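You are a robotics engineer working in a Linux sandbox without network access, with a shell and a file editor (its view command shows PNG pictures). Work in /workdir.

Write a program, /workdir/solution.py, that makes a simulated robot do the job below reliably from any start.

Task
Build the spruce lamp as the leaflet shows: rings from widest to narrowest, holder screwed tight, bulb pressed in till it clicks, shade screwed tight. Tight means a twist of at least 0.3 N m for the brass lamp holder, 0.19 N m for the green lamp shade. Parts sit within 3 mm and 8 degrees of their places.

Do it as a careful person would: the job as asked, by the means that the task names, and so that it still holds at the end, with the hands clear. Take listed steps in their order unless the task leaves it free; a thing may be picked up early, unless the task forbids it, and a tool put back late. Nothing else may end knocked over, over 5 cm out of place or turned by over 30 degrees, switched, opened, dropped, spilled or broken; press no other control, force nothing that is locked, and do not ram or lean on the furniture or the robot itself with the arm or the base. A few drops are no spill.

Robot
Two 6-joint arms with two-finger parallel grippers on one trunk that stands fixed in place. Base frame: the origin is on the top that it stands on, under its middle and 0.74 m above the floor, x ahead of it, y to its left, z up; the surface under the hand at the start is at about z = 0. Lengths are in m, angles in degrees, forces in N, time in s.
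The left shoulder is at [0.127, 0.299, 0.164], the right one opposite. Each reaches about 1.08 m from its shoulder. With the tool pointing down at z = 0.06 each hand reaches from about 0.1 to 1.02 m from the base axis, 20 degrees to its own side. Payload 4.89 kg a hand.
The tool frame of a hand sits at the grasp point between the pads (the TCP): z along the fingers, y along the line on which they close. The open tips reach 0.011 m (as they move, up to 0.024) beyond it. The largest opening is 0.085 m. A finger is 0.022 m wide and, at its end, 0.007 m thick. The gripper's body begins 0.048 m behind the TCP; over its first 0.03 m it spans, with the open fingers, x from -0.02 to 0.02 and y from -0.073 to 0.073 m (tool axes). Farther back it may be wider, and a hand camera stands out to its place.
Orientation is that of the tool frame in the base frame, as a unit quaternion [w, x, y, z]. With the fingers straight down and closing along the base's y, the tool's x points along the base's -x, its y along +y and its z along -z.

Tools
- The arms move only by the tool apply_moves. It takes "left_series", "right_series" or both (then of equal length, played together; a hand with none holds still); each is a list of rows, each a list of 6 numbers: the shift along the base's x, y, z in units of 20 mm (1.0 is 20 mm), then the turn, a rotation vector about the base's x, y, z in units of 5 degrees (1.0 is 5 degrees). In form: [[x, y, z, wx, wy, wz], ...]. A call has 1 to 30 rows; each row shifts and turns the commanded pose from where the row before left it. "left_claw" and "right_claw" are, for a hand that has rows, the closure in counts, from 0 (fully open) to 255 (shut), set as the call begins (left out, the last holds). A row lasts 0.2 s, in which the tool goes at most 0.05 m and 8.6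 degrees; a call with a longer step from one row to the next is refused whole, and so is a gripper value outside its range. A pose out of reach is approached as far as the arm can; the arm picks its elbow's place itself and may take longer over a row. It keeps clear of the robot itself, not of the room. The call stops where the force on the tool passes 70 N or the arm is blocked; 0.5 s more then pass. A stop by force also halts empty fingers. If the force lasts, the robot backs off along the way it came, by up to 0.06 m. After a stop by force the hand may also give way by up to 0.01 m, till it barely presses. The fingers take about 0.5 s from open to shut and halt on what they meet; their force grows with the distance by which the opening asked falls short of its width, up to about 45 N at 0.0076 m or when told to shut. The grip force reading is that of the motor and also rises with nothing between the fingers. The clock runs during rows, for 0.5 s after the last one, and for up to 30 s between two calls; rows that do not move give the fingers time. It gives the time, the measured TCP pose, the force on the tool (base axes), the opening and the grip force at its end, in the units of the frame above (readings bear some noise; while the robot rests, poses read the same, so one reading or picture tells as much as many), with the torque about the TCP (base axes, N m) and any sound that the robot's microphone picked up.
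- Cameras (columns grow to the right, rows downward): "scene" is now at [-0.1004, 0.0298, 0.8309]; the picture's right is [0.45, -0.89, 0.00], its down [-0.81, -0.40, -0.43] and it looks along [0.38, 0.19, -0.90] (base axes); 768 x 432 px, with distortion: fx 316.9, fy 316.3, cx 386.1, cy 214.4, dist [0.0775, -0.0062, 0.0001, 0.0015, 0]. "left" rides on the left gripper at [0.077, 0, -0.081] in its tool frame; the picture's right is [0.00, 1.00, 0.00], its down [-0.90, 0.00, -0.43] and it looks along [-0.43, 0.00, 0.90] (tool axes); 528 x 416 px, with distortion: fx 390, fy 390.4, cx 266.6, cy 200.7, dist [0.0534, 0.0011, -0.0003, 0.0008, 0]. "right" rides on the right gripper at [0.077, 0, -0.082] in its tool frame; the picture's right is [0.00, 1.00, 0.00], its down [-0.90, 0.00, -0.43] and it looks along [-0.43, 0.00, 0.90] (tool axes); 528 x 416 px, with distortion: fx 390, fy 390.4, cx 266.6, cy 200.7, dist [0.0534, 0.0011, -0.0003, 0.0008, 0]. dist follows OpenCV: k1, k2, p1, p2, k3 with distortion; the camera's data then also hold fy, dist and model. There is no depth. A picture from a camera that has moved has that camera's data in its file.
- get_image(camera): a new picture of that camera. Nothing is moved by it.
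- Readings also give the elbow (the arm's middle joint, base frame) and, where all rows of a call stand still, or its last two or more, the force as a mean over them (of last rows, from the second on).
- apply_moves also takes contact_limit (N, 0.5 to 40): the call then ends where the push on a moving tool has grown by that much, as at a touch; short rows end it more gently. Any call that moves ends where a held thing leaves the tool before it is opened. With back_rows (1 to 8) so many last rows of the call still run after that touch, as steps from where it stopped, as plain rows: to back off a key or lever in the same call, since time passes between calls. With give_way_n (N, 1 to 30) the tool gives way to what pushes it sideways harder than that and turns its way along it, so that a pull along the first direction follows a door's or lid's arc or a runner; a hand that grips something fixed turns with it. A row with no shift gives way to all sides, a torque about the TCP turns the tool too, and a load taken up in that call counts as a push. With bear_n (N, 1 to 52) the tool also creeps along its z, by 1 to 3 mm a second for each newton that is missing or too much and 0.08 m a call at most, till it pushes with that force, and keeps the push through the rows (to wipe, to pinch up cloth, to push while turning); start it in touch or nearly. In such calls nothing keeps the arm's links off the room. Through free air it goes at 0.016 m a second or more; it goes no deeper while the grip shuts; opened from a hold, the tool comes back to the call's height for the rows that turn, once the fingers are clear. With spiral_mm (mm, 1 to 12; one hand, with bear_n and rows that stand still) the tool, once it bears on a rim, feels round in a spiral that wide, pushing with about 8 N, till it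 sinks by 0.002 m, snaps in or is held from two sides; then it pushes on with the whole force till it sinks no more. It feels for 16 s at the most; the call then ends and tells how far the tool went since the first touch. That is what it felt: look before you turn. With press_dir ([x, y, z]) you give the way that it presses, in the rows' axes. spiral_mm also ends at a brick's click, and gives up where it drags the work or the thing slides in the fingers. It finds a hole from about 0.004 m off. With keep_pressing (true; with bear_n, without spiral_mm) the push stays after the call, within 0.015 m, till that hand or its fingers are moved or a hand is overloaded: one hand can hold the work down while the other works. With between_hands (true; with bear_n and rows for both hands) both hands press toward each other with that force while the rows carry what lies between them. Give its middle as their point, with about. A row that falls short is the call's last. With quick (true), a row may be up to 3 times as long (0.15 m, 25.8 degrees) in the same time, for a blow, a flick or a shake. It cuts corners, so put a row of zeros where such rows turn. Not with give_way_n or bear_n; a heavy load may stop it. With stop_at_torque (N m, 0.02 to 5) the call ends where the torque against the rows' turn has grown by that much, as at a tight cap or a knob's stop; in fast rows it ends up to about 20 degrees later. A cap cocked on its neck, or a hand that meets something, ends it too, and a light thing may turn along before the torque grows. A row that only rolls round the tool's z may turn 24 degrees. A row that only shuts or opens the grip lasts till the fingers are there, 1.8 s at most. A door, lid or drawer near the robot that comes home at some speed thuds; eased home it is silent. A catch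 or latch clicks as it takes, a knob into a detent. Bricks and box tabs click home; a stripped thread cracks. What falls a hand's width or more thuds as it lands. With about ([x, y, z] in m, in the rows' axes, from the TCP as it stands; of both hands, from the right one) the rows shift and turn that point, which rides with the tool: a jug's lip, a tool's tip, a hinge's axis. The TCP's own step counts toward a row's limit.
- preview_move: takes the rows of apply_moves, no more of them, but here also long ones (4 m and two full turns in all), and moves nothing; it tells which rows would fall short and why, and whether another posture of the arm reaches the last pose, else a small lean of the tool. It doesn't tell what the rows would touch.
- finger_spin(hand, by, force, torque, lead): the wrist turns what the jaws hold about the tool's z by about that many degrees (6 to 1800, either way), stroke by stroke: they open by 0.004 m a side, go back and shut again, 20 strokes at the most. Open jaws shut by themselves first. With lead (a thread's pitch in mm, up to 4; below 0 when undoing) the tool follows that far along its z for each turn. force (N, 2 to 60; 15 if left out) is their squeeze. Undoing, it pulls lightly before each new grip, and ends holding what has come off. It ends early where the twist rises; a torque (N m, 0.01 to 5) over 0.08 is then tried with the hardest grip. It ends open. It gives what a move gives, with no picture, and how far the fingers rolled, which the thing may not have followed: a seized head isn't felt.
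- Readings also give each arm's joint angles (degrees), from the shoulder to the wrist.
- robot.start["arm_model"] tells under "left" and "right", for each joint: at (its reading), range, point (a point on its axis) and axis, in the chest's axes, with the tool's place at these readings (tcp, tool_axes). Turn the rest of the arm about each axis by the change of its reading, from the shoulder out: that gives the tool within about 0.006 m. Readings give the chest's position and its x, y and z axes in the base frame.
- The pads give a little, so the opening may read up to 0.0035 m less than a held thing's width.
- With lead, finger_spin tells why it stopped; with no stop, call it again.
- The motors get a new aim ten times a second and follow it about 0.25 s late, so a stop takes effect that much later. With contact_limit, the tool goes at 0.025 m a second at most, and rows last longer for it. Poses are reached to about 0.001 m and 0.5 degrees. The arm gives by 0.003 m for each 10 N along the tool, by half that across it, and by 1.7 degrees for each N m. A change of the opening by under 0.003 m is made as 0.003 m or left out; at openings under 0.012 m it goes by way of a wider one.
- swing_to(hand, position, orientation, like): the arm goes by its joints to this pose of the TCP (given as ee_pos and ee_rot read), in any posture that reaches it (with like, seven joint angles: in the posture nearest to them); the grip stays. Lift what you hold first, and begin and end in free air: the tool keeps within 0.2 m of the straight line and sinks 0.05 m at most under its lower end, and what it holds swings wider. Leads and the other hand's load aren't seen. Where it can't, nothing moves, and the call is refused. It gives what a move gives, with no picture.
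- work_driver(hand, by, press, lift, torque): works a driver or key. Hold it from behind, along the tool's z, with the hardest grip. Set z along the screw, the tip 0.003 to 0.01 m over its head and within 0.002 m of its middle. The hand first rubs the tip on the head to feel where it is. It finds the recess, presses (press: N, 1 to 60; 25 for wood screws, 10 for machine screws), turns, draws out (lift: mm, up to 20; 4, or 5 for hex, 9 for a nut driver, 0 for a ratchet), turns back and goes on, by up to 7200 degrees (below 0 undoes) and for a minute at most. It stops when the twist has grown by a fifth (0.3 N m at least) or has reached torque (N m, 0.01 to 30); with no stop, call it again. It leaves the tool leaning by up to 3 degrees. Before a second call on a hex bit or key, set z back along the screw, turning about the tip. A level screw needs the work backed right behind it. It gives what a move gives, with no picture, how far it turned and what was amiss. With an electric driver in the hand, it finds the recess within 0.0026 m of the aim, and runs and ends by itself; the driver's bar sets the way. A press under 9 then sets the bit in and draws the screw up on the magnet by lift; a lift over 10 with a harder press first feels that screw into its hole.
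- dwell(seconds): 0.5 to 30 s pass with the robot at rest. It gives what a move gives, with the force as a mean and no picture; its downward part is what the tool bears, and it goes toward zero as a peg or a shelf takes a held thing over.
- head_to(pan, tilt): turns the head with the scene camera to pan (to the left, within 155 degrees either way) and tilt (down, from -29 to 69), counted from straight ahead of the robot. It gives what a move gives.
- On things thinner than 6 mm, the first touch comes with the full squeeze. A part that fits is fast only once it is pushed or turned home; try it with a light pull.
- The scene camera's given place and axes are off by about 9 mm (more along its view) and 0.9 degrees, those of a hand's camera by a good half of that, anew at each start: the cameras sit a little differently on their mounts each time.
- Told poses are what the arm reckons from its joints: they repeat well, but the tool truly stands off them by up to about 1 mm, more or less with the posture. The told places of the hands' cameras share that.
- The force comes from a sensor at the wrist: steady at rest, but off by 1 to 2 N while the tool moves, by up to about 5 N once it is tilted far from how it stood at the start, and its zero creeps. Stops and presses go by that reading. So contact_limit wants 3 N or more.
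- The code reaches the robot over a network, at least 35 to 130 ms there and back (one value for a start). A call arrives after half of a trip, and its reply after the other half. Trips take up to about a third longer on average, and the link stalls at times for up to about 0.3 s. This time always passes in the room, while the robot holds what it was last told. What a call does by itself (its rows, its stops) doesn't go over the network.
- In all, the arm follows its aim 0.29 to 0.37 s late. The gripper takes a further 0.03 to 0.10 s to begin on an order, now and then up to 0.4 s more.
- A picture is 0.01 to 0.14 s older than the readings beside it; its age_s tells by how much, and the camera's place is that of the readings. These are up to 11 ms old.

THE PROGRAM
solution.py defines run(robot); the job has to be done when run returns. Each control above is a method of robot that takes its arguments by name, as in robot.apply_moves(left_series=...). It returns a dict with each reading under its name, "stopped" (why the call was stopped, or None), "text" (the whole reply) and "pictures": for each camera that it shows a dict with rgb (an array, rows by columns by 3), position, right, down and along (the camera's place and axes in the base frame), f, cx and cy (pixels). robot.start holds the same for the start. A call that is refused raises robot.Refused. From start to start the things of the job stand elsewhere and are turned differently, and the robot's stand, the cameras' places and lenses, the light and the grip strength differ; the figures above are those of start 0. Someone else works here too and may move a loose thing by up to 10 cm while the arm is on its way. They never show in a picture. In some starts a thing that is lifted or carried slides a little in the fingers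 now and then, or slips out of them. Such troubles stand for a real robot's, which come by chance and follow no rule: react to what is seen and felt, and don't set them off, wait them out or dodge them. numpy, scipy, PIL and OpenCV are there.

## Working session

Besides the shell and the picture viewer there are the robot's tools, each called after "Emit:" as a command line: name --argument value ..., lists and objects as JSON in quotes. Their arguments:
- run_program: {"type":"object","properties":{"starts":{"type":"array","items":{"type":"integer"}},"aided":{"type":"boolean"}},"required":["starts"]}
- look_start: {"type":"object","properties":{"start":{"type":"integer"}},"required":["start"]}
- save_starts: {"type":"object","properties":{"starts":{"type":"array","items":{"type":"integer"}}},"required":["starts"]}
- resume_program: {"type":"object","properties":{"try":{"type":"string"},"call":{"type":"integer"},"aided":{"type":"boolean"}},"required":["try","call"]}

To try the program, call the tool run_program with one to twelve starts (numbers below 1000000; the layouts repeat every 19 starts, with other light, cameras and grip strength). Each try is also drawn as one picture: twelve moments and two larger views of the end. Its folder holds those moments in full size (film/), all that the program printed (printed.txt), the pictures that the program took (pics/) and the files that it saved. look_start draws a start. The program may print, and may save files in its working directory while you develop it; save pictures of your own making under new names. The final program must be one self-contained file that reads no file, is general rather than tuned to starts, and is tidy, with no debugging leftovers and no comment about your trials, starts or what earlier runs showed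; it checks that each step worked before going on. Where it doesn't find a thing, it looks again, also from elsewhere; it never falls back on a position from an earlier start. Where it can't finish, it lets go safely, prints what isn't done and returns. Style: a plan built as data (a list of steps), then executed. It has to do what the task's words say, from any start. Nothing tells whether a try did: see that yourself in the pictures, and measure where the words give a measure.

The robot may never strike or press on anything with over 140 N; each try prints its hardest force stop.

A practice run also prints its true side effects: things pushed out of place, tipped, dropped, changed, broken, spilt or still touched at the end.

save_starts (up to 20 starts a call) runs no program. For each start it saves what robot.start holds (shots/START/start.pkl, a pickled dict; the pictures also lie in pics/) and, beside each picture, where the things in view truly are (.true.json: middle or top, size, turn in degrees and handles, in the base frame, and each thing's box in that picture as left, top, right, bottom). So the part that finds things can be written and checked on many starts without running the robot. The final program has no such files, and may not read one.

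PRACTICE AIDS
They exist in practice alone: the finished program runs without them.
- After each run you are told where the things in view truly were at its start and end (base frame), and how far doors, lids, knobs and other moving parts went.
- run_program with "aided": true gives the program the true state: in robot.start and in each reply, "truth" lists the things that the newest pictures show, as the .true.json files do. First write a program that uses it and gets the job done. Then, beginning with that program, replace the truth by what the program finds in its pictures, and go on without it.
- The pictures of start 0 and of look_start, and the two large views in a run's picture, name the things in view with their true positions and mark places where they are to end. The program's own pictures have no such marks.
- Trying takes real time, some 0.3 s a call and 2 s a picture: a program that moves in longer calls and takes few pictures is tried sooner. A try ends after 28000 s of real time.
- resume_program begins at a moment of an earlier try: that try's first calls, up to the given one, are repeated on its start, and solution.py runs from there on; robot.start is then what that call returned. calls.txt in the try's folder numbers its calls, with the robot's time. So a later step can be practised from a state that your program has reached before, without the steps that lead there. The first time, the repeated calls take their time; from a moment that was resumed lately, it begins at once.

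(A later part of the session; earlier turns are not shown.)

```bash
cd /workdir && cat src/a_*.py src/b_*.py src/c_*.py
```

```text
"""Builds the spruce lamp: six rings, the holder, the bulb and the shade, in that order.

Lengths are in metres, angles in degrees. A pose is a 4 x 4 matrix in the base frame.
"""
import heapq
from dataclasses import dataclass
from itertools import islice

import cv2
import numpy as np
from scipy import ndimage
from scipy.optimize import least_squares
from scipy.spatial.transform import Rotation

# ----------------------------------------------------------------------------- geometry

X, Y, Z = np.eye(3)


class Setback(Exception):
    """A step did not work out; the message says what was seen or felt."""


def unit(v):
    v = np.asarray(v, float)
    return v / np.maximum(np.linalg.norm(v, axis=-1, keepdims=True), 1e-12)


def turn(axis, degrees):
    return Rotation.from_rotvec(unit(axis) * np.radians(degrees)).as_matrix()


def heading(degrees):
    return turn(Z, degrees)[:, 0]


def angle_between(a, b):
    return float(np.degrees(np.arccos(np.clip(unit(a) @ unit(b), -1, 1))))


def pose(point, axes=None):
    T = np.eye(4)
    T[:3, 3] = point
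    if axes is not None:
        T[:3, :3] = axes
    return T


def shifted(T, offset):
    return pose(T[:3, 3] + offset, T[:3, :3])


def apply(T, points):
    return np.asarray(points) @ T[:3, :3].T + T[:3, 3]


def frame_about(axis):
    """Right-handed axes whose third is the given one."""
    axis = unit(axis)
    first = unit(np.cross(Y if abs(axis[1]) < 0.9 else X, axis))
    return np.c_[first, np.cross(axis, first), axis]


def pointing_down(yaw):
    """Tool axes with the fingers straight down and the hand camera looking toward this heading."""
    return turn(Z, yaw) @ np.diag([-1.0, 1.0, -1.0])


def difference(A, B):
    """Shift and rotation vector (degrees) that take pose A to pose B."""
    return B[:3, 3] - A[:3, 3], Rotation.from_matrix(B[:3, :3] @ A[:3, :3].T).as_rotvec(degrees=True)


def between(A, B, share):
    shift, spin = difference(A, B)
    return pose(A[:3, 3] + share * shift, Rotation.from_rotvec(share * spin, degrees=True).as_matrix() @ A[:3, :3])


@dataclass
class Box:
    place: np.ndarray
    half: tuple

    def distance(self, points):
        d = np.abs((points - self.place[:3, 3]) @ self.place[:3, :3]) - self.half
        return np.linalg.norm(np.maximum(d, 0), axis=-1) + np.minimum(d.max(-1), 0)


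@dataclass
class Cylinder:
    centre: np.ndarray
    axis: np.ndarray
    radius: float
    half: float

    def distance(self, points):
        offset = points - self.centre
        along = offset @ self.axis
        across = np.sqrt(np.maximum((offset ** 2).sum(-1) - along ** 2, 0)) - self.radius
        along = np.abs(along) - self.half
        return np.hypot(np.maximum(across, 0), np.maximum(along, 0)) + np.minimum(np.maximum(across, along), 0)


def clearance(balls, solids):
    """Least gap between balls (..., n, 4: centre and radius) and solids."""
    return np.min([(solid.distance(balls[..., :3]) - balls[..., 3]).min(-1) for solid in solids], axis=0)


def ball_chain(a, b, radius):
    count = int(np.linalg.norm(np.subtract(b, a)) / radius) + 2
    return np.c_[np.linspace(a, b, count), np.full(count, radius)]


def carried(T, balls):
    return np.c_[apply(T, balls[:, :3]), balls[:, 3]]


# ----------------------------------------------------------------------------- the robot's build

SIDE = {"left": -1, "right": 1}
OTHER = {"left": "right", "right": "left"}
SHOULDER = {"left": np.array([0.06, 0.42, 0.164]), "right": np.array([0.06, -0.42, 0.164])}
UPPER_ARM, FOREARM, WRIST_OFFSET, WRIST_LINK, HAND_LENGTH = 0.425, 0.392, 0.134, 0.1, 0.242
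JOINT_LOW = np.array([-166, -90, 12, -60, 20, -170])
JOINT_HIGH = np.array([166, 105, 158, 265, 160, 170])
PARKED = {"left": np.array([-160.0, 0, 75, 75, 90, 0]), "right": np.array([-10.0, 0, 75, 75, 90, 0])}
FULL_OPENING = 0.085
MAST = [Cylinder(np.array([0, 0, 0.055]), Z, 0.05, 0.055), Box(pose([-0.01, 0, 0.113]), (0.087, 0.032, 0.014)),
        Cylinder(np.array([-0.07, 0, 0.48]), unit([-0.18, 0, 1]), 0.025, 0.37)]


def linkage(hand, joints):
    """Sideways direction of the arm's plane, elbow, wrist (both in that plane), wrist link and tool pose."""
    side, q = SIDE[hand], np.radians(joints)
    ahead = np.array([np.cos(q[0]), side * np.sin(q[0]), 0])
    inward = side * np.cross(Z, ahead)
    elbow = SHOULDER[hand] + UPPER_ARM * (np.sin(q[1]) * ahead + np.cos(q[1]) * Z)
    wrist = elbow + FOREARM * (np.sin(q[1] + q[2]) * ahead + np.cos(q[1] + q[2]) * Z)
    pitch = q[1] + q[2] - q[3]
    link = np.cos(pitch) * ahead - np.sin(pitch) * Z
    z = -(np.sin(pitch) * ahead + np.cos(pitch) * Z) * np.sin(q[4]) + inward * np.cos(q[4])
    x = -link * np.cos(q[5]) - np.cross(z, link) * np.sin(side * q[5])
    point = wrist + WRIST_OFFSET * inward + WRIST_LINK * link + HAND_LENGTH * z
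    return inward, elbow, wrist, link, pose(point, np.c_[x, np.cross(z, x), z])


def tool_pose(hand, joints):
    return linkage(hand, joints)[-1]


def joints_for(hand, T):
    """Elbow-up joint angles for a tool pose, or None where it is out of the joints' range."""
    side, x, z = SIDE[hand], T[:3, 0], T[:3, 2]
    centre = T[:3, 3] - HAND_LENGTH * z - SHOULDER[hand]
    reach = np.hypot(*centre[:2])
    if reach < WRIST_OFFSET + 0.02:
        return None
    bearing = np.arctan2(centre[1], centre[0]) - np.arcsin(side * WRIST_OFFSET / reach)
    ahead = np.array([np.cos(bearing), np.sin(bearing), 0])
    pitch = np.arctan2(-z @ ahead, -z[2])
    link = np.cos(pitch) * ahead - np.sin(pitch) * Z
    wrist = centre - WRIST_LINK * link
    bend = ((wrist @ ahead) ** 2 + wrist[2] ** 2 - UPPER_ARM ** 2 - FOREARM ** 2) / (2 * UPPER_ARM * FOREARM)
    if abs(bend) > 1:
        return None
    elbow = np.arccos(bend)
    lift = np.arctan2(wrist @ ahead, wrist[2]) - np.arctan2(FOREARM * np.sin(elbow), UPPER_ARM + FOREARM * bend)
    swivel = np.arccos(np.clip(side * z @ np.cross(Z, ahead), -1, 1))
    roll = side * np.arctan2(-x @ np.cross(z, link), -x @ link)
    joints = np.degrees([side * bearing, lift, elbow, lift + elbow - pitch, swivel, roll])
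    joints[0] = (joints[0] + 180) % 360 - 180
    joints[3] = (joints[3] + 76) % 360 - 76
    return joints if np.all((JOINT_LOW <= joints) & (joints <= JOINT_HIGH)) else None


def tip_reach(opening):
    """How far the finger tips stand beyond the tool's origin at this opening."""
    return np.sqrt(0.0575 ** 2 - (0.037 - (FULL_OPENING - opening) / 2) ** 2) - 0.033


def hand_balls(opening):
    """The gripper and its camera as balls in the tool frame."""
    tip, half, chains = tip_reach(opening), opening / 2, []
    for side in (-1, 1):
        for x in (-0.008, 0, 0.008):
            chains.append(ball_chain([x, side * (half + 0.0035), tip - 0.0035],
                                     [x, side * (half + 0.0035), tip - 0.02], 0.0035)[::2])
        for x in (-0.005, 0.005):
            chains.append(ball_chain([x, side * (half + 0.008), tip - 0.011],
                                     [x, side * (half + 0.009), tip - 0.036], 0.006))
            chains.append(ball_chain([x, side * (half + 0.013), tip - 0.048],
                                     [x, side * (0.052 + half / 5), -0.062], 0.013))
    chains.append(ball_chain([0, -0.04, -0.068], [0, 0.04, -0.068], 0.02))
    chains.append(ball_chain([0, 0, -0.1], [0, 0, -0.16], 0.042))
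    chains.append(ball_chain([0.05, 0, -0.1], [0.08, 0, -0.094], 0.022))
    return np.vstack(chains)


def arm_balls(hand, joints):
    """An arm without its gripper as balls: the trunk end (base to elbow), the forearm and the wrist."""
    inward, elbow, wrist, link, T = linkage(hand, joints)
    shoulder, z = SHOULDER[hand], T[:3, 2]
    knee = wrist + WRIST_OFFSET * inward
    trunk = [ball_chain(shoulder - 0.15 * Z, shoulder - 0.11 * Z, 0.072),
             ball_chain(shoulder - 0.08 * Z, shoulder + 0.02 * Z, 0.06),
             ball_chain(shoulder + 0.04 * inward, shoulder + 0.158 * inward, 0.06),
             ball_chain(shoulder + 0.138 * inward, elbow + 0.138 * inward, 0.05),
             ball_chain(elbow + 0.027 * inward, elbow + 0.147 * inward, 0.056)]
    hinge = [ball_chain(wrist - 0.013 * inward, knee, 0.04),
             ball_chain(knee - 0.02 * link, knee + WRIST_LINK * link, 0.04),
             ball_chain(knee + WRIST_LINK * link - 0.02 * z, knee + WRIST_LINK * link + 0.07 * z, 0.04)]
    return np.vstack(trunk), ball_chain(elbow + 0.007 * inward, wrist + 0.007 * inward, 0.038), np.vstack(hinge)


def ball_gap(a, b):
    return (np.linalg.norm(a[:, None, :3] - b[None, :, :3], axis=-1) - a[:, None, 3] - b[None, :, 3]).min()


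# ----------------------------------------------------------------------------- pictures

WOOD_TINT = np.array([0.285, 0, -0.25])


def ramp(x, zero, one):
    return np.clip((x - zero) / (one - zero), 0, 1)


def sample(image, pixels):
    """Values of an image at a two-dimensional array of pixels."""
    return cv2.remap(image, pixels.astype(np.float32), None, cv2.INTER_LINEAR, borderMode=cv2.BORDER_REPLICATE)


def white_balance(views):
    """Channel gains that give the wooden table its known tint."""
    logs = np.log(np.vstack([cv2.blur(view.rgb, (5, 5))[::4, ::4].reshape(-1, 3) for view in views]) + 4.0)
    tint = logs - logs[:, 1:2]
    wood = (np.abs(tint - WOOD_TINT).max(1) < 0.15) & (np.abs(logs[:, 1] - np.log(130)) < 0.35)
    return np.exp(WOOD_TINT - np.median(tint[wood], 0)) if wood.sum() > 200 else np.ones(3)


class View:
    """A picture with its camera. `tool` is the hand's pose and `blockers` are balls that may hide things."""

    def __init__(self, picture, tool=None, opening=None, blockers=np.zeros((0, 4))):
        axes = np.array([picture["right"], picture["down"], picture["along"]]).T
        self.told = self.place = pose(picture["position"], Rotation.from_matrix(axes).as_matrix())
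        self.rgb = np.asarray(picture["rgb"])
        self.focal = np.array([picture["f"], picture.get("fy", picture["f"])])
        self.middle = np.array([picture["cx"], picture["cy"]])
        self.lens = np.array(picture.get("dist", np.zeros(5)), float)
        self.tool, self.opening, self.blockers = tool, opening, blockers
        self.colours = self.shading = self.free_range = None

    def develop(self, fault, gains):
        """Corrects the camera's pose and colours, and works out the maps that the finders use."""
        self.place = self.told @ fault
        image = self.rgb.astype(np.float32) * gains.astype(np.float32)
        self.shading = np.sqrt(cv2.GaussianBlur(image, (0, 0), 0.7) + 10)
        r, g, b = np.moveaxis(cv2.GaussianBlur(image, (0, 0), 0.9) + 4, -1, 0)
        red, blue = np.log(r / g), np.log(b / g)
        glare = ramp(g, 170, 235)
        yellow = ramp(blue + 0.9 * red - 0.08 * glare, -0.1, -0.24) * ramp(red, -0.02, 0.06) * ramp(g, 15, 30)
        warm = ramp(red - blue + 0.16 * glare, 0.28, 0.44)
        green = ramp(g - r, 3, 10) * ramp(blue, 0.15, 0.05)
        lean = cv2.GaussianBlur((g - b) / (g + 26), (0, 0), 1.3)
        usual = np.median(lean[green > 0.9]) if (green > 0.9).mean() > 0.15 else 0.048
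        pale = np.maximum(ramp(lean - np.clip(usual, 0.038, 0.056), 0.008, 0.024), ramp(g, 135, 165))
        white = (1 - warm) * ramp(red, -0.1, -0.04) * ramp(g, 45, 70)
        disc = cv2.getStructuringElement(cv2.MORPH_ELLIPSE, (5, 5))
        white, yellow = [cv2.morphologyEx(mask, cv2.MORPH_OPEN, disc) for mask in (white, yellow)]
        self.colours = dict(white=white, yellow=yellow, wood=warm * (1 - yellow), green=green, pale=green * pale,
                            bulb=cv2.morphologyEx(np.maximum(white, yellow), cv2.MORPH_CLOSE, disc),
                            black=ramp(g, 85, 65) * (1 - green) * (1 - warm))
        self.free_range = self.range_to_blockers()
        return self

    def range_to_blockers(self):
        """For each pixel, how far its ray goes before it meets a blocker or a finger."""
        height, width = self.rgb.shape[:2]
        coarse = np.mgrid[2:height:4, 2:width:4][::-1]
        rays = self.bearings(coarse.reshape(2, -1).T) @ self.place[:3, :3].T
        offsets = self.blockers[:, :3] - self.eye
        along = rays @ offsets.T
        room = self.blockers[:, 3] ** 2 - (offsets ** 2).sum(1) + along ** 2
        ranges = np.where((room > 0) & (along > 0), along - np.sqrt(np.abs(room)), 9).min(1, initial=9)
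        ranges = cv2.resize(ranges.reshape(coarse.shape[1:]).astype(np.float32), (width, height),
                            interpolation=cv2.INTER_NEAREST)
        if self.tool is not None:
            tip = tip_reach(self.opening)
            for side in (-1, 1):
                corners = [[x, side * (self.opening / 2 + y), tip + z] for x in (-0.0125, 0.0125)
                           for y, z in ((-0.001, 0.001), (0.009, 0.001), (0.022, -0.02), (0.024, -0.05), (0, -0.05))]
                hull = cv2.convexHull(self.project(apply(self.tool, corners)).round().astype(np.int32))
                cv2.fillConvexPoly(ranges, hull, 0)
        return ranges

    @property
    def eye(self):
        return self.place[:3, 3]

    def project(self, points):
        """Pixels of points; those behind the camera or far off its axis land far outside the picture."""
        local = (np.asarray(points) - self.eye) @ self.place[:3, :3]
        depth = np.maximum(local[..., 2], 0.25 * np.hypot(local[..., 0], local[..., 1]) + 1e-9)
        x, y = local[..., 0] / depth, local[..., 1] / depth
        k1, k2, p1, p2 = self.lens[:4]
        r2 = np.minimum(x * x + y * y, 3)
        bend = 1 + k1 * r2 + k2 * r2 * r2
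        bent = np.stack([x * bend + 2 * p1 * x * y + p2 * (r2 + 2 * x * x),
                         y * bend + 2 * p2 * x * y + p1 * (r2 + 2 * y * y)], -1)
        return bent * self.focal + self.middle

    def bearings(self, pixels):
        """Unit rays through pixels, in the camera's axes."""
        flat = ((np.asarray(pixels, float) - self.middle) / self.focal).reshape(-1, 1, 2)
        flat = cv2.undistortPoints(flat, np.eye(3), self.lens).reshape(-1, 2)
        return unit(np.c_[flat, np.ones(len(flat))])

    def sees(self, points, pixels=None, held=False):
        """Which points lie inside the picture with nothing known in front; fingers hide nothing that they hold."""
        pixels = self.project(points) if pixels is None else pixels
        limit = np.array(self.rgb.shape[1::-1]) - 3
        inside = np.all((pixels >= 2) & (pixels <= limit), axis=-1)
        if held:
            return inside
        cells = np.clip(pixels, 0, limit).astype(int)
        return inside & (np.linalg.norm(points - self.eye, axis=-1) < self.free_range[cells[..., 1], cells[..., 0]])


def plane_grid(frame, length, width, step):
    """Points that cover a rectangle in the x-y plane of a frame."""
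    u, v = np.meshgrid(np.arange(-length / 2, length / 2, step), np.arange(-width / 2, width / 2, step))
    return apply(frame, np.stack([u, v, np.zeros_like(u)], -1))


def colour_votes(views, grid, colours, least_views=1):
    """For each colour, the share of the views that show it at each point of a grid."""
    votes, count = np.zeros((len(colours), *grid.shape[:2])), np.zeros(grid.shape[:2])
    for view in views:
        pixels = view.project(grid)
        seen = view.sees(grid, pixels)
        count += seen
        votes += [sample(view.colours[colour], pixels) * seen for colour in colours]
    return votes / np.maximum(count, least_views)


def feature_matches(views):
    """Rows of (view, other view, bearing, other bearing, on wood) for features that two views share."""
    detector = cv2.SIFT_create(1500, contrastThreshold=0.006, edgeThreshold=15)
    found, rows = [], []
    for view in views:
        mask = cv2.erode(np.uint8(view.free_range > 1), np.ones((25, 25)))
        keys, marks = detector.detectAndCompute(cv2.cvtColor(view.rgb, cv2.COLOR_RGB2GRAY), mask)
        pixels = np.array([key.pt for key in keys] or [[0, 0]]) - 0.25
        wood = sample(cv2.blur(view.colours["wood"], (9, 9)), pixels[None])[0] > 0.7
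        found.append((view.bearings(pixels), marks if len(keys) > 1 else None, wood))
    for i, (bearings, marks, wood) in enumerate(found):
        for j, (other_bearings, other_marks, _) in enumerate(found[:i]):
            if marks is not None and other_marks is not None:
                rows += [(i, j, *bearings[a.queryIdx], *other_bearings[a.trainIdx], wood[a.queryIdx])
                         for a, b in cv2.BFMatcher().knnMatch(marks, other_marks, k=2) if a.distance < 0.8 * b.distance]
    return np.array(rows).reshape(-1, 9)


def calibrate(views):
    """The error of a hand camera's told pose, from features in several views, and those features' places.

    Rays to a feature must meet, and rays to the table's grain must meet at the table's height.
    """
    matches = feature_matches(views)
    told = np.array([view.told for view in views])
    first, second, wood = matches[:, 0].astype(int), matches[:, 1].astype(int), matches[:, 8] > 0

    def fault(x):
        return pose(x[:3] / 1000, Rotation.from_rotvec(x[3:], degrees=True).as_matrix())

    def misses(x):
        places = told @ fault(x)
        (a, da), (b, db) = [(places[k, :3, 3], np.einsum("nij,nj->ni", places[k, :3, :3], matches[:, c:c + 3]))
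                            for k, c in ((first, 2), (second, 5))]
        normal = np.cross(da, db)
        square = (normal ** 2).sum(1) + 1e-9
        points = a + da * ((np.cross(b - a, db) * normal).sum(1) / square)[:, None]
        on_table = (a - da * a[:, 2:] / da[:, 2:]) - (b - db * b[:, 2:] / db[:, 2:])
        return 1000 * on_table[:, :2], 1000 * ((b - a) * normal).sum(1) / np.sqrt(square), points

    x = np.zeros(6)
    for gate, scale in ((40, 5), (8, 1.5), (2.5, 0.5)):
        on_table, apart, points = misses(x)
        grain = wood & (np.linalg.norm(on_table, axis=1) < gate) & (points[:, 2] < 0.02)
        free = ~wood & (np.abs(apart) < gate) & (np.abs(points[:, 2] - 0.14) < 0.16)

        def residuals(guess):
            on_table, apart, _ = misses(guess)
            return np.r_[on_table[grain].ravel(), apart[free], guess * [0.06, 0.06, 0.06, 0.6, 0.6, 0.6]]

        x = least_squares(residuals, x, loss="cauchy", f_scale=scale).x
    if grain.sum() < 40:
        raise Setback("too little of the table's grain is seen to calibrate the hand camera")
    return fault(x), misses(x)[2][free]
```

```bash
cd /workdir && cat src/d_*.py src/e_*.py src/f_*.py
```

```text
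# ----------------------------------------------------------------------------- the parts and their outlines


class Shape:
    """A turned part. `outline` is its half section in mm, as (radius, height, how plainly that edge shows).

    It runs anticlockwise from the lower inner corner; heights count from the part's middle.
    """

    CELL = 0.00025

    def __init__(self, colour, outline):
        self.colour = colour
        self.corners = np.array(outline, float)[:, :2] / 1000
        self.plainness = np.array(outline, float)[:, 2]
        self.radius, self.half = self.corners.max(0)
        size = (int(2 * self.half / self.CELL) + 17, int(self.radius / self.CELL) + 9)
        section = cv2.fillPoly(np.zeros(size, np.uint8), [self.cells(*self.corners.T).T.astype(np.int32)], 1)
        self.section = cv2.erode(section, np.ones((3, 3))) > 0
        self.known_edges = {}

    def cells(self, radius, height):
        return np.round(np.array([radius, height + self.half + 8 * self.CELL]) / self.CELL).astype(int)

    def blocks(self, points, directions, steps):
        """Whether the material is met at these distances along rays from points."""
        way = points[:, None] + directions[:, None] * steps[:, None]
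        columns, rows = self.cells(np.hypot(way[..., 0], way[..., 1]), way[..., 2])
        height, width = self.section.shape
        return self.section[np.clip(rows, 0, height - 1), np.clip(columns, 0, width - 1)].any(1)

    def edges(self, elevation, distance):
        """Points, tangents, weights and is-it-the-silhouette of the edges seen from an eye in the x-z plane."""
        key = (round(elevation / 3), round(np.log(distance) * 5))
        if key not in self.known_edges:
            self.known_edges[key] = self.trace(turn(Y, -3 * key[0])[:, 0] * np.exp(key[1] / 5))
        return self.known_edges[key]

    def trace(self, eye):
        points, tangents, weights = [], [], []
        for (r, h), (r1, h1), plain in zip(self.corners, np.roll(self.corners, -1, 0), self.plainness):
            if r > 0:
                around = np.linspace(0, 2 * np.pi, int(np.clip(2000 * r, 20, 55)), endpoint=False)
                points += [np.c_[r * np.cos(around), r * np.sin(around), np.full(len(around), h)]]
                tangents += [np.c_[-np.sin(around), np.cos(around), 0 * around]]
                weights += [np.full(len(around), plain)]
            cosine = (r + (r1 - r) * (eye[2] - h) / (h1 - h)) / (eye[0] + 1e-9) if h1 > h else 1
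            if abs(cosine) < 1:
                count = int(np.clip((h1 - h) / 0.002, 2, 14))
                for sine in np.array([-1, 1]) * np.sqrt(1 - cosine ** 2):
                    a, b = np.array([[r * cosine, r * sine, h], [r1 * cosine, r1 * sine, h1]])
                    points += [np.linspace(a, b, 2 * count + 1)[1::2]]
                    tangents += [np.tile(unit(b - a), (count, 1))]
                    weights += [np.zeros(count)]
        points, tangents, weights = np.vstack(points), np.vstack(tangents), np.concatenate(weights)
        rays = unit(eye - points)
        across = np.cross(tangents, rays)
        steps = np.arange(0.0006, 2 * np.hypot(self.radius, self.half), 0.0008)
        ahead, behind = [self.blocks(points + side * 0.0009 * unit(across), rays, np.r_[-steps, steps])
                         for side in (1, -1)]
        outer = ahead != behind
        tangents[ahead] *= -1
        weights = np.where(outer, np.maximum(weights, 1), weights)
        keep = ~self.blocks(points, rays, steps) & (weights > 0) & (np.linalg.norm(across, axis=1) > 0.15)
        return points[keep], tangents[keep], weights[keep], outer[keep]


@dataclass(eq=False)
class Kind:
    """A part of the kit: its shape, the width and heights at which it is held, and its middle's height when built."""

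    name: str
    shape: Shape
    width: float
    band: tuple
    seat: float


def ring_shape(diameter):
    r = 500 * diameter
    return Shape("white", [(5.2, -8, 2), (r, -8, 1), (r - 2.4, 0, 0), (r, 0, 0), (r - 2.4, 8, 0.7), (5.2, 8, 2)])


BOARD_SIZE, BOARD_TOP = (0.6, 0.26), 0.012
FOOT_SIZE, FOOT_TOP, POST_TOP = (0.09, 0.09), 0.034, 0.144
RINGS = [Kind(f"ring {k + 1}", ring_shape(diameter), diameter, (-0.008, 0.008), FOOT_TOP + 0.008 + 0.016 * k)
         for k, diameter in enumerate((0.059, 0.0525, 0.046, 0.0395, 0.033, 0.0265))]
HOLDER = Kind("holder", Shape("yellow", [(5, -14, 1), (14, -14, 0), (14, -11.8, 0), (19.7, -11.8, 0.5),
                                         (19.9, -0.7, 0.7), (14.2, -0.7, 0.3), (13.8, 14, 1.5), (5.9, 14, 1.5),
                                         (5.9, 4, 0), (0, 4, 0), (0, 0, 0), (5, 0, 0)]), 0.04, (-0.012, 0), 0.144)
BULB = Kind("bulb", Shape("bulb", [(0, -21, 0), (4, -21, 1), (4, -13, 0), (9, -13, 1), (9, -4.5, 1), (9, 15.5, 0),
                                   (3.5, 20.5, 0), (0, 21, 0)]), 0.018, (-0.006, 0.016), 0.17)
SHADE = Kind("shade", Shape("pale", [(15, -30, 0.5), (20.3, -30, 0.5), (28, -15.5, 0), (28, 30, 1.5), (25.2, 30, 1.5),
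                                     (25.2, -14, 0), (18, -22, 0), (15, -22, 0)]), 0.056, (-0.006, 0.03), 0.174)
STAND = Shape("black", [(5, -4, 0), (12, -4, 0), (12, 4, 1), (5, 4, 0.5)])
POST_END = Shape("yellow", [(0, -6, 0), (5, -6, 0), (5, 5, 0), (4.3, 6, 1), (0, 6, 0)])


@dataclass
class Sighting:
    """Where a shape lies: its middle, the direction of its upper end, and how well the pictures agree (0 to 1)."""

    shape: Shape
    centre: np.ndarray
    axis: np.ndarray
    score: float = 0.0

    @property
    def solid(self):
        return Cylinder(self.centre, self.axis, self.shape.radius, self.shape.half)

    @property
    def rims(self):
        """Points on all its round edges, as balls without size."""
        circle = np.array([heading(angle) for angle in range(0, 360, 15)])
        points = np.vstack([r * circle + h * Z for r, h in self.shape.corners])
        return np.c_[apply(pose(self.centre, frame_about(self.axis)), points), np.zeros(len(points))]

    def moved(self, T):
        return Sighting(self.shape, apply(T, self.centre), T[:3, :3] @ self.axis, self.score)


def edge_evidence(view, thing, reach, held):
    """Searches a picture across a thing's predicted edges, up to `reach` metres to either side.

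    Returns the edge points, the direction in which each can be measured, how far off each was found,
    its weight, and the agreement of the whole outline; or None where too little of it is in view.
    """
    toward = view.eye - thing.centre
    distance = np.linalg.norm(toward)
    sideways = unit(np.cross(thing.axis, toward) + 1e-9 * frame_about(thing.axis)[:, 0])
    axes = np.c_[np.cross(sideways, thing.axis), sideways, thing.axis]
    points, tangents, weights, outer = thing.shape.edges(90 - angle_between(thing.axis, toward), distance)
    points = points @ axes.T + thing.centre
    across = unit(np.cross(tangents @ axes.T, view.eye - points))
    pixels, beside = view.project(np.array([points, points + 0.001 * across]))
    seen = view.sees(points, pixels, held)
    if seen.mean() < 0.45 or not (seen & outer).any():
        return None
    points, across, pixels, weights, outer = [a[seen] for a in (points, across, pixels, weights, outer)]
    normal = beside[seen] - pixels
    per_metre = 1000 * np.linalg.norm(normal, axis=1)
    span = max(reach * per_metre.mean(), 2)
    stride = max(span / 12, 0.7)
    steps = stride * np.arange(-int(span / stride) - 2, int(span / stride) + 3)
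    way = pixels[:, None] + steps[:, None] * unit(normal)[:, None]
    shading, colour = sample(view.shading, way), sample(view.colours[thing.shape.colour], way)
    change = (shading[:, 2:] - shading[:, :-2]) / 2
    tint = change - change.mean(-1, keepdims=True)
    strength = np.sqrt(change.mean(-1) ** 2 + 4 * (tint ** 2).sum(-1))
    fall = (colour[:, :-2] - colour[:, 2:]) / 2
    strength = np.where(outer[:, None], np.maximum(strength * (0.4 + np.clip(5 * fall, -0.3, 0.6)), 0), strength)
    best = (np.sqrt(strength) * np.exp(-0.5 * (steps[1:-1] / span) ** 2))[:, 1:-1].argmax(1) + 1
    before, peak, after = [strength[np.arange(len(best)), best + k] for k in (-1, 0, 1)]
    nudge = np.clip(0.5 * (after - before) / np.maximum(2 * peak - before - after, 1e-6), -1, 1)
    found = steps[1:-1][best] + stride * nudge
    clear = ramp(peak, 0.03, 0.2) * (peak >= np.maximum(before, after))
    slack = np.maximum(0.0008 * per_metre, 1)
    agreement = np.average(clear / (1 + (found / slack) ** 2), weights=weights)
    aside = np.array([[-1], [1]]) * (1.5 + 0.001 * per_metre.mean())
    probes = pixels[outer, None] + aside * unit(normal)[outer, None]
    inside, outside = sample(view.colours[thing.shape.colour], probes).mean(0)
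    return points, across, found / per_metre, weights * clear, per_metre.mean(), (agreement + inside - outside) / 2


def fit(thing, views, reaches=(0.004, 0.003, 0.002, 0.0015, 0.0015), shift=0.02, tilt=60.0, held=False):
    """Moves a thing till its edges lie on those in the views.

    `shift` (along the base's axes) and `tilt` say how far it may be off where it is believed to be.
    """
    start, pivots = thing, frame_about(thing.axis).T[:2]
    prior = 1 / np.r_[np.broadcast_to(shift, 3), np.radians([tilt, tilt])] ** 2
    x = np.zeros(5)
    for reach in reaches:
        normal, right, scores = np.diag(prior), -prior * x, []
        for view in views:
            evidence = edge_evidence(view, thing, reach, held)
            if evidence is None:
                continue
            points, across, off, weights, per_metre, score = evidence
            slopes = np.c_[across, np.cross(points - thing.centre, across) @ pivots.T]
            noise = np.hypot(0.7 / per_metre, 0.0003)
            weights = weights / (1 + (off / max(reach / 2, noise)) ** 2) * 20 / len(off) / noise ** 2
            normal, right = normal + slopes.T * weights @ slopes, right + slopes.T @ (weights * off)
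            scores.append(score)
        if not scores:
            return Sighting(start.shape, start.centre, start.axis, 0.0)
        x = x + np.linalg.solve(normal, right)
        thing = Sighting(start.shape, start.centre + x[:3],
                         Rotation.from_rotvec(x[3:] @ pivots).apply(start.axis), float(np.mean(scores)))
    return thing


# ----------------------------------------------------------------------------- finding things

KIT = [*RINGS, HOLDER, BULB, SHADE]
MAT_SIZE = (0.592, 0.252)
LEAFLET_WIDTH, LEAFLET_LENGTH, LEAFLET_LEAN = 0.42, 0.31, 30
GOOD_SCORE = 0.42
DIRECTIONS = np.array([turn(Z, yaw) @ turn(Y, tilt) @ Z for tilt in range(0, 181, 10)
                       for yaw in np.linspace(0, 360, int(36 * np.sin(np.radians(tilt))) + 1, endpoint=False)])


def find_rectangle(views, centre, span, size, colours, step):
    """Pose of a level rectangle of known size that has the first colour and lies amid the second."""
    grid = plane_grid(pose(centre), span, span, step)
    votes = np.subtract(*colour_votes(views, grid, colours)).astype(np.float32)
    window = 2 * (np.array(size) / step / 2).astype(int) + 1

    def best_place(yaw):
        warp = cv2.getRotationMatrix2D((len(votes) / 2, len(votes) / 2), yaw, 1)
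        turned = cv2.warpAffine(votes, warp, votes.shape)
        contrast = cv2.blur(turned, window) - 0.5 * cv2.blur(turned, window + 2 * (window.min() // 4))
        _, value, _, cell = cv2.minMaxLoc(contrast)
        return value, yaw, tuple(cv2.invertAffineTransform(warp) @ [*cell, 1])

    yaw = max(map(best_place, np.arange(-45.0, 135, 3)))[1]
    value, yaw, cell = max(map(best_place, yaw + np.arange(-3, 3, 0.2)))
    if value < 0.3:
        raise Setback(f"no {colours[0]} patch of {size[0]} by {size[1]} m is in view")
    return pose(grid[0, 0] + step * np.r_[cell, 0], turn(Z, yaw))


def find_leaflet(views, features, board):
    """The leaflet as a solid: its face is the plane, leaning away from the board, on which most features lie."""
    features = features[features[:, 2] > 0.01]
    bins = np.arange(-1, 1, 0.002)
    faces = []
    for yaw in np.arange(0, 360, 0.5):
        axes = turn(Z, yaw) @ turn(X, 90 - LEAFLET_LEAN)
        counts = np.convolve(np.histogram((features - board[:3, 3]) @ axes[:, 2], bins)[0], [1, 2, 1], "same")
        faces.append((counts.max(), yaw, bins[counts.argmax()] + 0.001))
    count, yaw, offset = max(faces)
    if count < 20:
        raise Setback("the leaflet is not in view")
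    axes = turn(Z, yaw) @ turn(X, 90 - LEAFLET_LEAN)
    foot = board[:3, 3] + offset * axes[:, 2]
    foot -= axes[:, 1] * foot[2] / axes[2, 1]
    strip = plane_grid(pose(foot + 0.04 * axes[:, 1], axes), 1.4, 0.07, 0.004)
    paper, wood = colour_votes(views, strip, ["white", "wood"]).mean(1)
    middle = strip[0, np.convolve(paper - wood, np.ones(int(LEAFLET_WIDTH / 0.004)), "same").argmax()]
    middle = foot + axes @ [(middle - foot) @ axes[:, 0], LEAFLET_LENGTH / 2, -0.1]
    return Box(pose(middle, axes), (LEAFLET_WIDTH / 2 + 0.004, LEAFLET_LENGTH / 2 + 0.004, 0.1))


def views_of_point(views, point, count=5):
    return sorted([view for view in views if view.sees(point)], key=lambda v: np.linalg.norm(v.eye - point))[:count]


def tangent_planes(views, seed, colour, radius):
    """Planes, as outward normal and offset, that graze the patch of colour which each view shows at a point."""
    planes = []
    for view in views:
        axes = frame_about(seed - view.eye)
        grid = plane_grid(pose(seed, axes), 2 * radius, 2 * radius, 0.0007)
        pixels = view.project(grid)
        seen = view.sees(grid, pixels)
        labels = ndimage.label(ndimage.binary_opening(seen & (sample(view.colours[colour], pixels) > 0.5),
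                                                      iterations=2))[0]
        central = labels[(labels > 0) & (np.linalg.norm(grid - seed, axis=-1) < radius / 3)]
        if central.size:
            patch = labels == np.bincount(central).argmax()
            points, whole = grid[patch], ndimage.binary_erosion(seen, iterations=3)[patch]
            for outward in (axes @ heading(angle) for angle in range(0, 360, 20)):
                k = (points @ outward).argmax()
                ray = unit(points[k] - view.eye)
                normal = unit(outward - ray * (outward @ ray))
                planes += [[*normal, normal @ view.eye]] * int(whole[k])
    return np.array(planes).reshape(-1, 4)


def inscribed(shape, planes, count):
    """The few poses, unlike each other, in which a shape best touches all the planes; with their misfits."""
    normals, along = planes[:, :3], DIRECTIONS @ planes[:, :3].T
    reach = np.max([r * np.sqrt(np.abs(1 - along ** 2)) + h * along for r, h in shape.corners], axis=0)
    wanted, weights = planes[:, 3] - reach, np.ones_like(reach)
    for _ in range(6):
        weighted = normals.T * weights[:, None]
        centres = np.linalg.solve(weighted @ normals + 1e-9 * np.eye(3), weighted @ wanted[..., None])[..., 0]
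        weights = 1 / (1 + ((centres @ normals.T - wanted) / 0.0012) ** 2)
    misfit, poses = -np.log(weights).mean(1), []
    for _ in range(count):
        k = misfit.argmin()
        poses.append((misfit[k], Sighting(shape, centres[k], DIRECTIONS[k])))
        misfit[DIRECTIONS @ DIRECTIONS[k] > 0.85] = np.inf
    return poses


def fit_level(thing, views, height, reaches=(0.004, 0.003, 0.002, 0.0015), slack=0.0001):
    """Fits a thing that stands upright with its middle at a known height."""
    return fit(Sighting(thing.shape, np.r_[thing.centre[:2], height], Z), views, reaches,
               shift=(0.02, 0.02, slack), tilt=0.01)


def fit_resting(trials, views, supports):
    """The best fit from several first guesses, preferring poses that rest on the supports."""
    def merit(thing):
        return thing.score - 0.15 * ramp(abs(clearance(thing.rims, supports)), 0.001, 0.006)

    best = max([fit(thing, views) for thing in trials], key=merit)
    nudged = [Sighting(best.shape, best.centre + 0.002 * way, unit(best.axis + 0.15 * lean))
              for way, lean in zip((Z, -Z, X, -X, Y, -Y), (0 * Z, 0 * Z, X, -X, Y, -Y))]
    best = max([best] + [fit(thing, views) for thing in nudged], key=merit)
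    for height in (0, BOARD_TOP):
        level = fit_level(best, views, height + best.shape.half, (0.008, 0.005, 0.003, 0.002, 0.0015, 0.0015))
        if merit(level) + 0.04 * (best.axis[2] > 0.99) > merit(best):
            best = level
    return best


def identify(seed, shapes, views, supports):
    """The shape and pose that best explain what the views show at a point, or None."""
    radius = 1.3 * max(np.hypot(shape.radius, shape.half) for shape in shapes)
    planes = {colour: tangent_planes(views, seed, colour, radius) for colour in {shape.colour for shape in shapes}}
    ranked = sorted([entry for shape in shapes if len(planes[shape.colour]) > 18
                     for entry in inscribed(shape, planes[shape.colour], 12)], key=lambda entry: entry[0])
    trials = [thing for misfit, thing in ranked[:12] if misfit < 2 and np.linalg.norm(thing.centre - seed) < radius]
    return fit_resting(trials, views, supports) if trials else None


def find_parts(views, board, fixtures, shapes, margin=0.0):
    """Sightings of the things with these shapes that lie on and around the board, by shape."""
    found = {}
    for colour, heights, family in (("pale", (0.03, 0.045), [SHADE.shape]), ("black", (0.018,), [STAND]),
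                                    ("yellow", (0.01, 0.022), [HOLDER.shape, BULB.shape]),
                                    ("white", (0.01, 0.022), [ring.shape for ring in RINGS])):
        family = [shape for shape in family if shape in shapes]
        grid = np.array([plane_grid(shifted(board, (z - BOARD_TOP) * Z), 0.9 + margin, 0.56 + margin, 0.003)
                         for z in heights])
        votes = np.array([colour_votes(views, level, [colour], 2)[0] ** 2 for level in grid])
        votes *= np.min([solid.distance(grid) for solid in fixtures + [t.solid for t in found.values()]], 0) > 0.005
        for _ in range(25):
            missing = [shape.radius for shape in family if shape not in found]
            if not missing:
                break
            blurred = ndimage.gaussian_filter(votes, (0, max(missing) / 0.006, max(missing) / 0.006))
            if blurred.max() < 0.2:
                break
            seed = grid.reshape(-1, 3)[blurred.argmax()]
            votes[np.linalg.norm((grid - seed)[..., :2], axis=-1) < 0.015] = 0
            thing = identify(seed, family, views_of_point(views, seed), fixtures)
            if thing and thing.score > GOOD_SCORE:
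                votes[thing.solid.distance(grid) < 0.008] = 0
                if thing.shape not in found or thing.score > found[thing.shape].score:
                    found[thing.shape] = thing
    return found


def stack_top(view, post):
    """The height at which the brass post goes into the topmost white ring; that of the foot if there is none."""
    heights = np.arange(FOOT_TOP - 0.01, POST_TOP - 0.002, 0.0005)
    front = np.r_[post + 0.0052 * unit(view.eye[:2] - post), 0] + heights[:, None] * Z
    white = sample(view.colours["white"], view.project(front)[None])[0]
    drop = np.convolve(white, np.r_[-np.ones(12), np.ones(12)] / 12, "valid")
    return heights[drop.argmax() + 12] if drop.max() > 0.5 else FOOT_TOP


# ----------------------------------------------------------------------------- moving an arm

ROW_SHIFT, ROW_TURN, ROWS_PER_CALL = 0.02, 5.0, 30
STILL = [0.0] * 6


def row(shift=(0, 0, 0), spin=(0, 0, 0)):
    return [float(v) for v in np.r_[np.divide(shift, ROW_SHIFT), np.divide(spin, ROW_TURN)]]


class Arm:
    """One arm with its gripper and camera. It keeps track of the commanded pose, which rows add to."""

    def __init__(self, cell, hand):
        self.cell, self.hand = cell, hand
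        self.aim = self.pose
        self.camera_fault, self.camera_gains = np.eye(4), None
        self.held = None

    def reading(self, name):
        return np.array(self.cell.readings[f"{self.hand}_{name}"], float)

    @property
    def pose(self):
        return pose(self.reading("ee_pos"), Rotation.from_quat(np.roll(self.reading("ee_rot"), -1)).as_matrix())

    @property
    def joints(self):
        return np.delete(self.reading("joint angles"), 2)

    @property
    def opening(self):
        return float(self.reading("gripper_width"))

    @property
    def balls(self):
        return np.vstack([hand_balls(self.opening)] + ([self.held.thing.rims] if self.held else []))

    def look(self):
        picture = self.cell.robot.get_image(camera=self.hand)["pictures"][self.hand]
        view = View(picture, self.pose, self.opening, arm_balls(self.hand, self.joints)[0])
        return view.develop(self.camera_fault, white_balance([view]) if self.camera_gains is None
                            else self.camera_gains)

    def send(self, rows, **options):
        """Plays rows in one call and returns why it stopped, if it did."""
        reply = self.cell.readings = self.cell.robot.apply_moves(**{f"{self.hand}_series": rows}, **options)
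        self.cell.sounds += str(reply.get("heard") or "")
        stop = reply["stopped"] or ("the pose is out of reach" if "out of reach" in reply["text"] else None)
        for step in rows:
            self.aim = pose(self.aim[:3, 3] + ROW_SHIFT * np.array(step[:3]),
                            Rotation.from_rotvec(ROW_TURN * np.array(step[3:]), degrees=True).as_matrix()
                            @ self.aim[:3, :3])
        if stop or "bear_n" in options:
            self.aim = self.pose
        if stop and "left the tool" in stop:
            self.held = None
            raise Setback("the part slipped out of the fingers")
        return stop

    def follow(self, poses, step=0.045, **options):
        """Goes through poses along straight lines; returns why it stopped on the way, if it did."""
        rows = []
        for A, B in zip([self.aim, *poses], poses):
            shift, spin = difference(A, B)
            count = int(max(np.linalg.norm(shift) / step, np.linalg.norm(spin) / 8.3)) + 1
            rows += [row(shift / count, spin / count)] * count
        rows.append(STILL)
        for first in range(0, len(rows), ROWS_PER_CALL):
            stop = self.send(rows[first:first + ROWS_PER_CALL], **options)
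            if stop:
                return stop
        self.aim = between(self.aim, self.pose, 0.3)
        return None

    def go(self, *poses, **options):
        stop = self.follow(poses, **options)
        if stop:
            raise Setback(f"the {self.hand} hand stopped on its way: {stop}")

    def set_opening(self, opening):
        counts = int(np.clip(round(255 * (1 - opening / FULL_OPENING)), 0, 255))
        self.send([STILL], **{f"{self.hand}_claw": counts})

    def let_go(self, opening):
        self.held = None
        self.set_opening(opening)

    def fits(self, joints, balls, solids, margin):
        """Whether the arm, with these balls on its tool, keeps off the solids and the robot itself."""
        if joints is None:
            return False
        trunk, forearm, wrist = arm_balls(self.hand, joints)
        tool = carried(tool_pose(self.hand, joints), balls)
        other = self.cell.resting_balls[OTHER[self.hand]]
        whole = np.vstack([trunk, forearm, wrist, tool])
        return (clearance(tool, solids) > margin and clearance(np.vstack([forearm, wrist]), solids) > 0.015
                and clearance(whole, MAST) > 0.004 and ball_gap(tool, trunk) > 0.024
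                and ball_gap(wrist, trunk) > 0.036 and ball_gap(whole, other) > 0.018)

    def reaches(self, poses):
        """Asks the robot whether it could go through these poses from where it stands."""
        picks = np.unique(np.linspace(0, len(poses) - 1, ROWS_PER_CALL).round().astype(int))
        stops = [self.aim] + [poses[k] for k in picks]
        rows = [row(*difference(A, B)) for A, B in zip(stops, stops[1:])]
        try:
            return "fall short" not in self.cell.robot.preview_move(**{f"{self.hand}_series": rows})["text"]
        except self.cell.robot.Refused:
            return False

    def joint_line(self, start, end):
        """Joint angles between two postures, about one row apart."""
        coarse = [tool_pose(self.hand, q) for q in np.linspace(start, end, 9)]
        pace = max(max(np.linalg.norm(shift) / 0.042, np.linalg.norm(spin) / 7.8)
                   for shift, spin in map(difference, coarse, coarse[1:]))
        return list(np.linspace(start, end, int(8 * pace) + 2)[1:])

    def route(self, T):
        """Poses of a free way to T: direct if that is clear, else by way of raised poses. None if there is none."""
        start, end = self.joints, joints_for(self.hand, T)
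        if end is None:
            return None
        balls, solids = self.balls, self.cell.solids()
        ends = [(place[:3, 3], clearance(carried(place, balls), solids) - 0.002) for place in (self.aim, T)]

        def margin(joints):
            point = tool_pose(self.hand, joints)[:3, 3]
            return min([0.02] + [room + 0.1 * np.linalg.norm(point - end) for end, room in ends])

        upright = (start + end) / 2
        upright[1:5] = -5, 85, 80, 90
        ways = [[]]
        for height in (0.14, 0.22, 0.28, 0.34, 0.4):
            ways.append([joints_for(self.hand, shifted(place, (height - place[2, 3]) * Z))
                         for place in (self.aim, T) if place[2, 3] < height - 0.005])
        ways += [way[:1] + [upright] + way[1:] for way in ways]
        for way in ways:
            if any(q is None for q in way):
                continue
            stops = [start] + way + [end]
            line = [q for a, b in zip(stops, stops[1:]) for q in self.joint_line(a, b)]
            halves = (np.array(line) + np.array([start] + line[:-1])) / 2
            if all(self.fits(q, balls, solids, margin(q)) for q in [*line[:-1], *halves[1:]]):
                poses = [tool_pose(self.hand, q) for q in line[:-1]] + [T]
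                if self.reaches(poses):
                    return poses
        return None

    def travel(self, T):
        poses = self.route(T)
        if poses is None:
            raise Setback(f"the {self.hand} hand has no free way to {np.round(T[:3, 3], 2)}")
        self.go(*poses)

    def park(self):
        if np.abs(self.joints - PARKED[self.hand]).max() > 3:
            self.travel(tool_pose(self.hand, PARKED[self.hand]))
```

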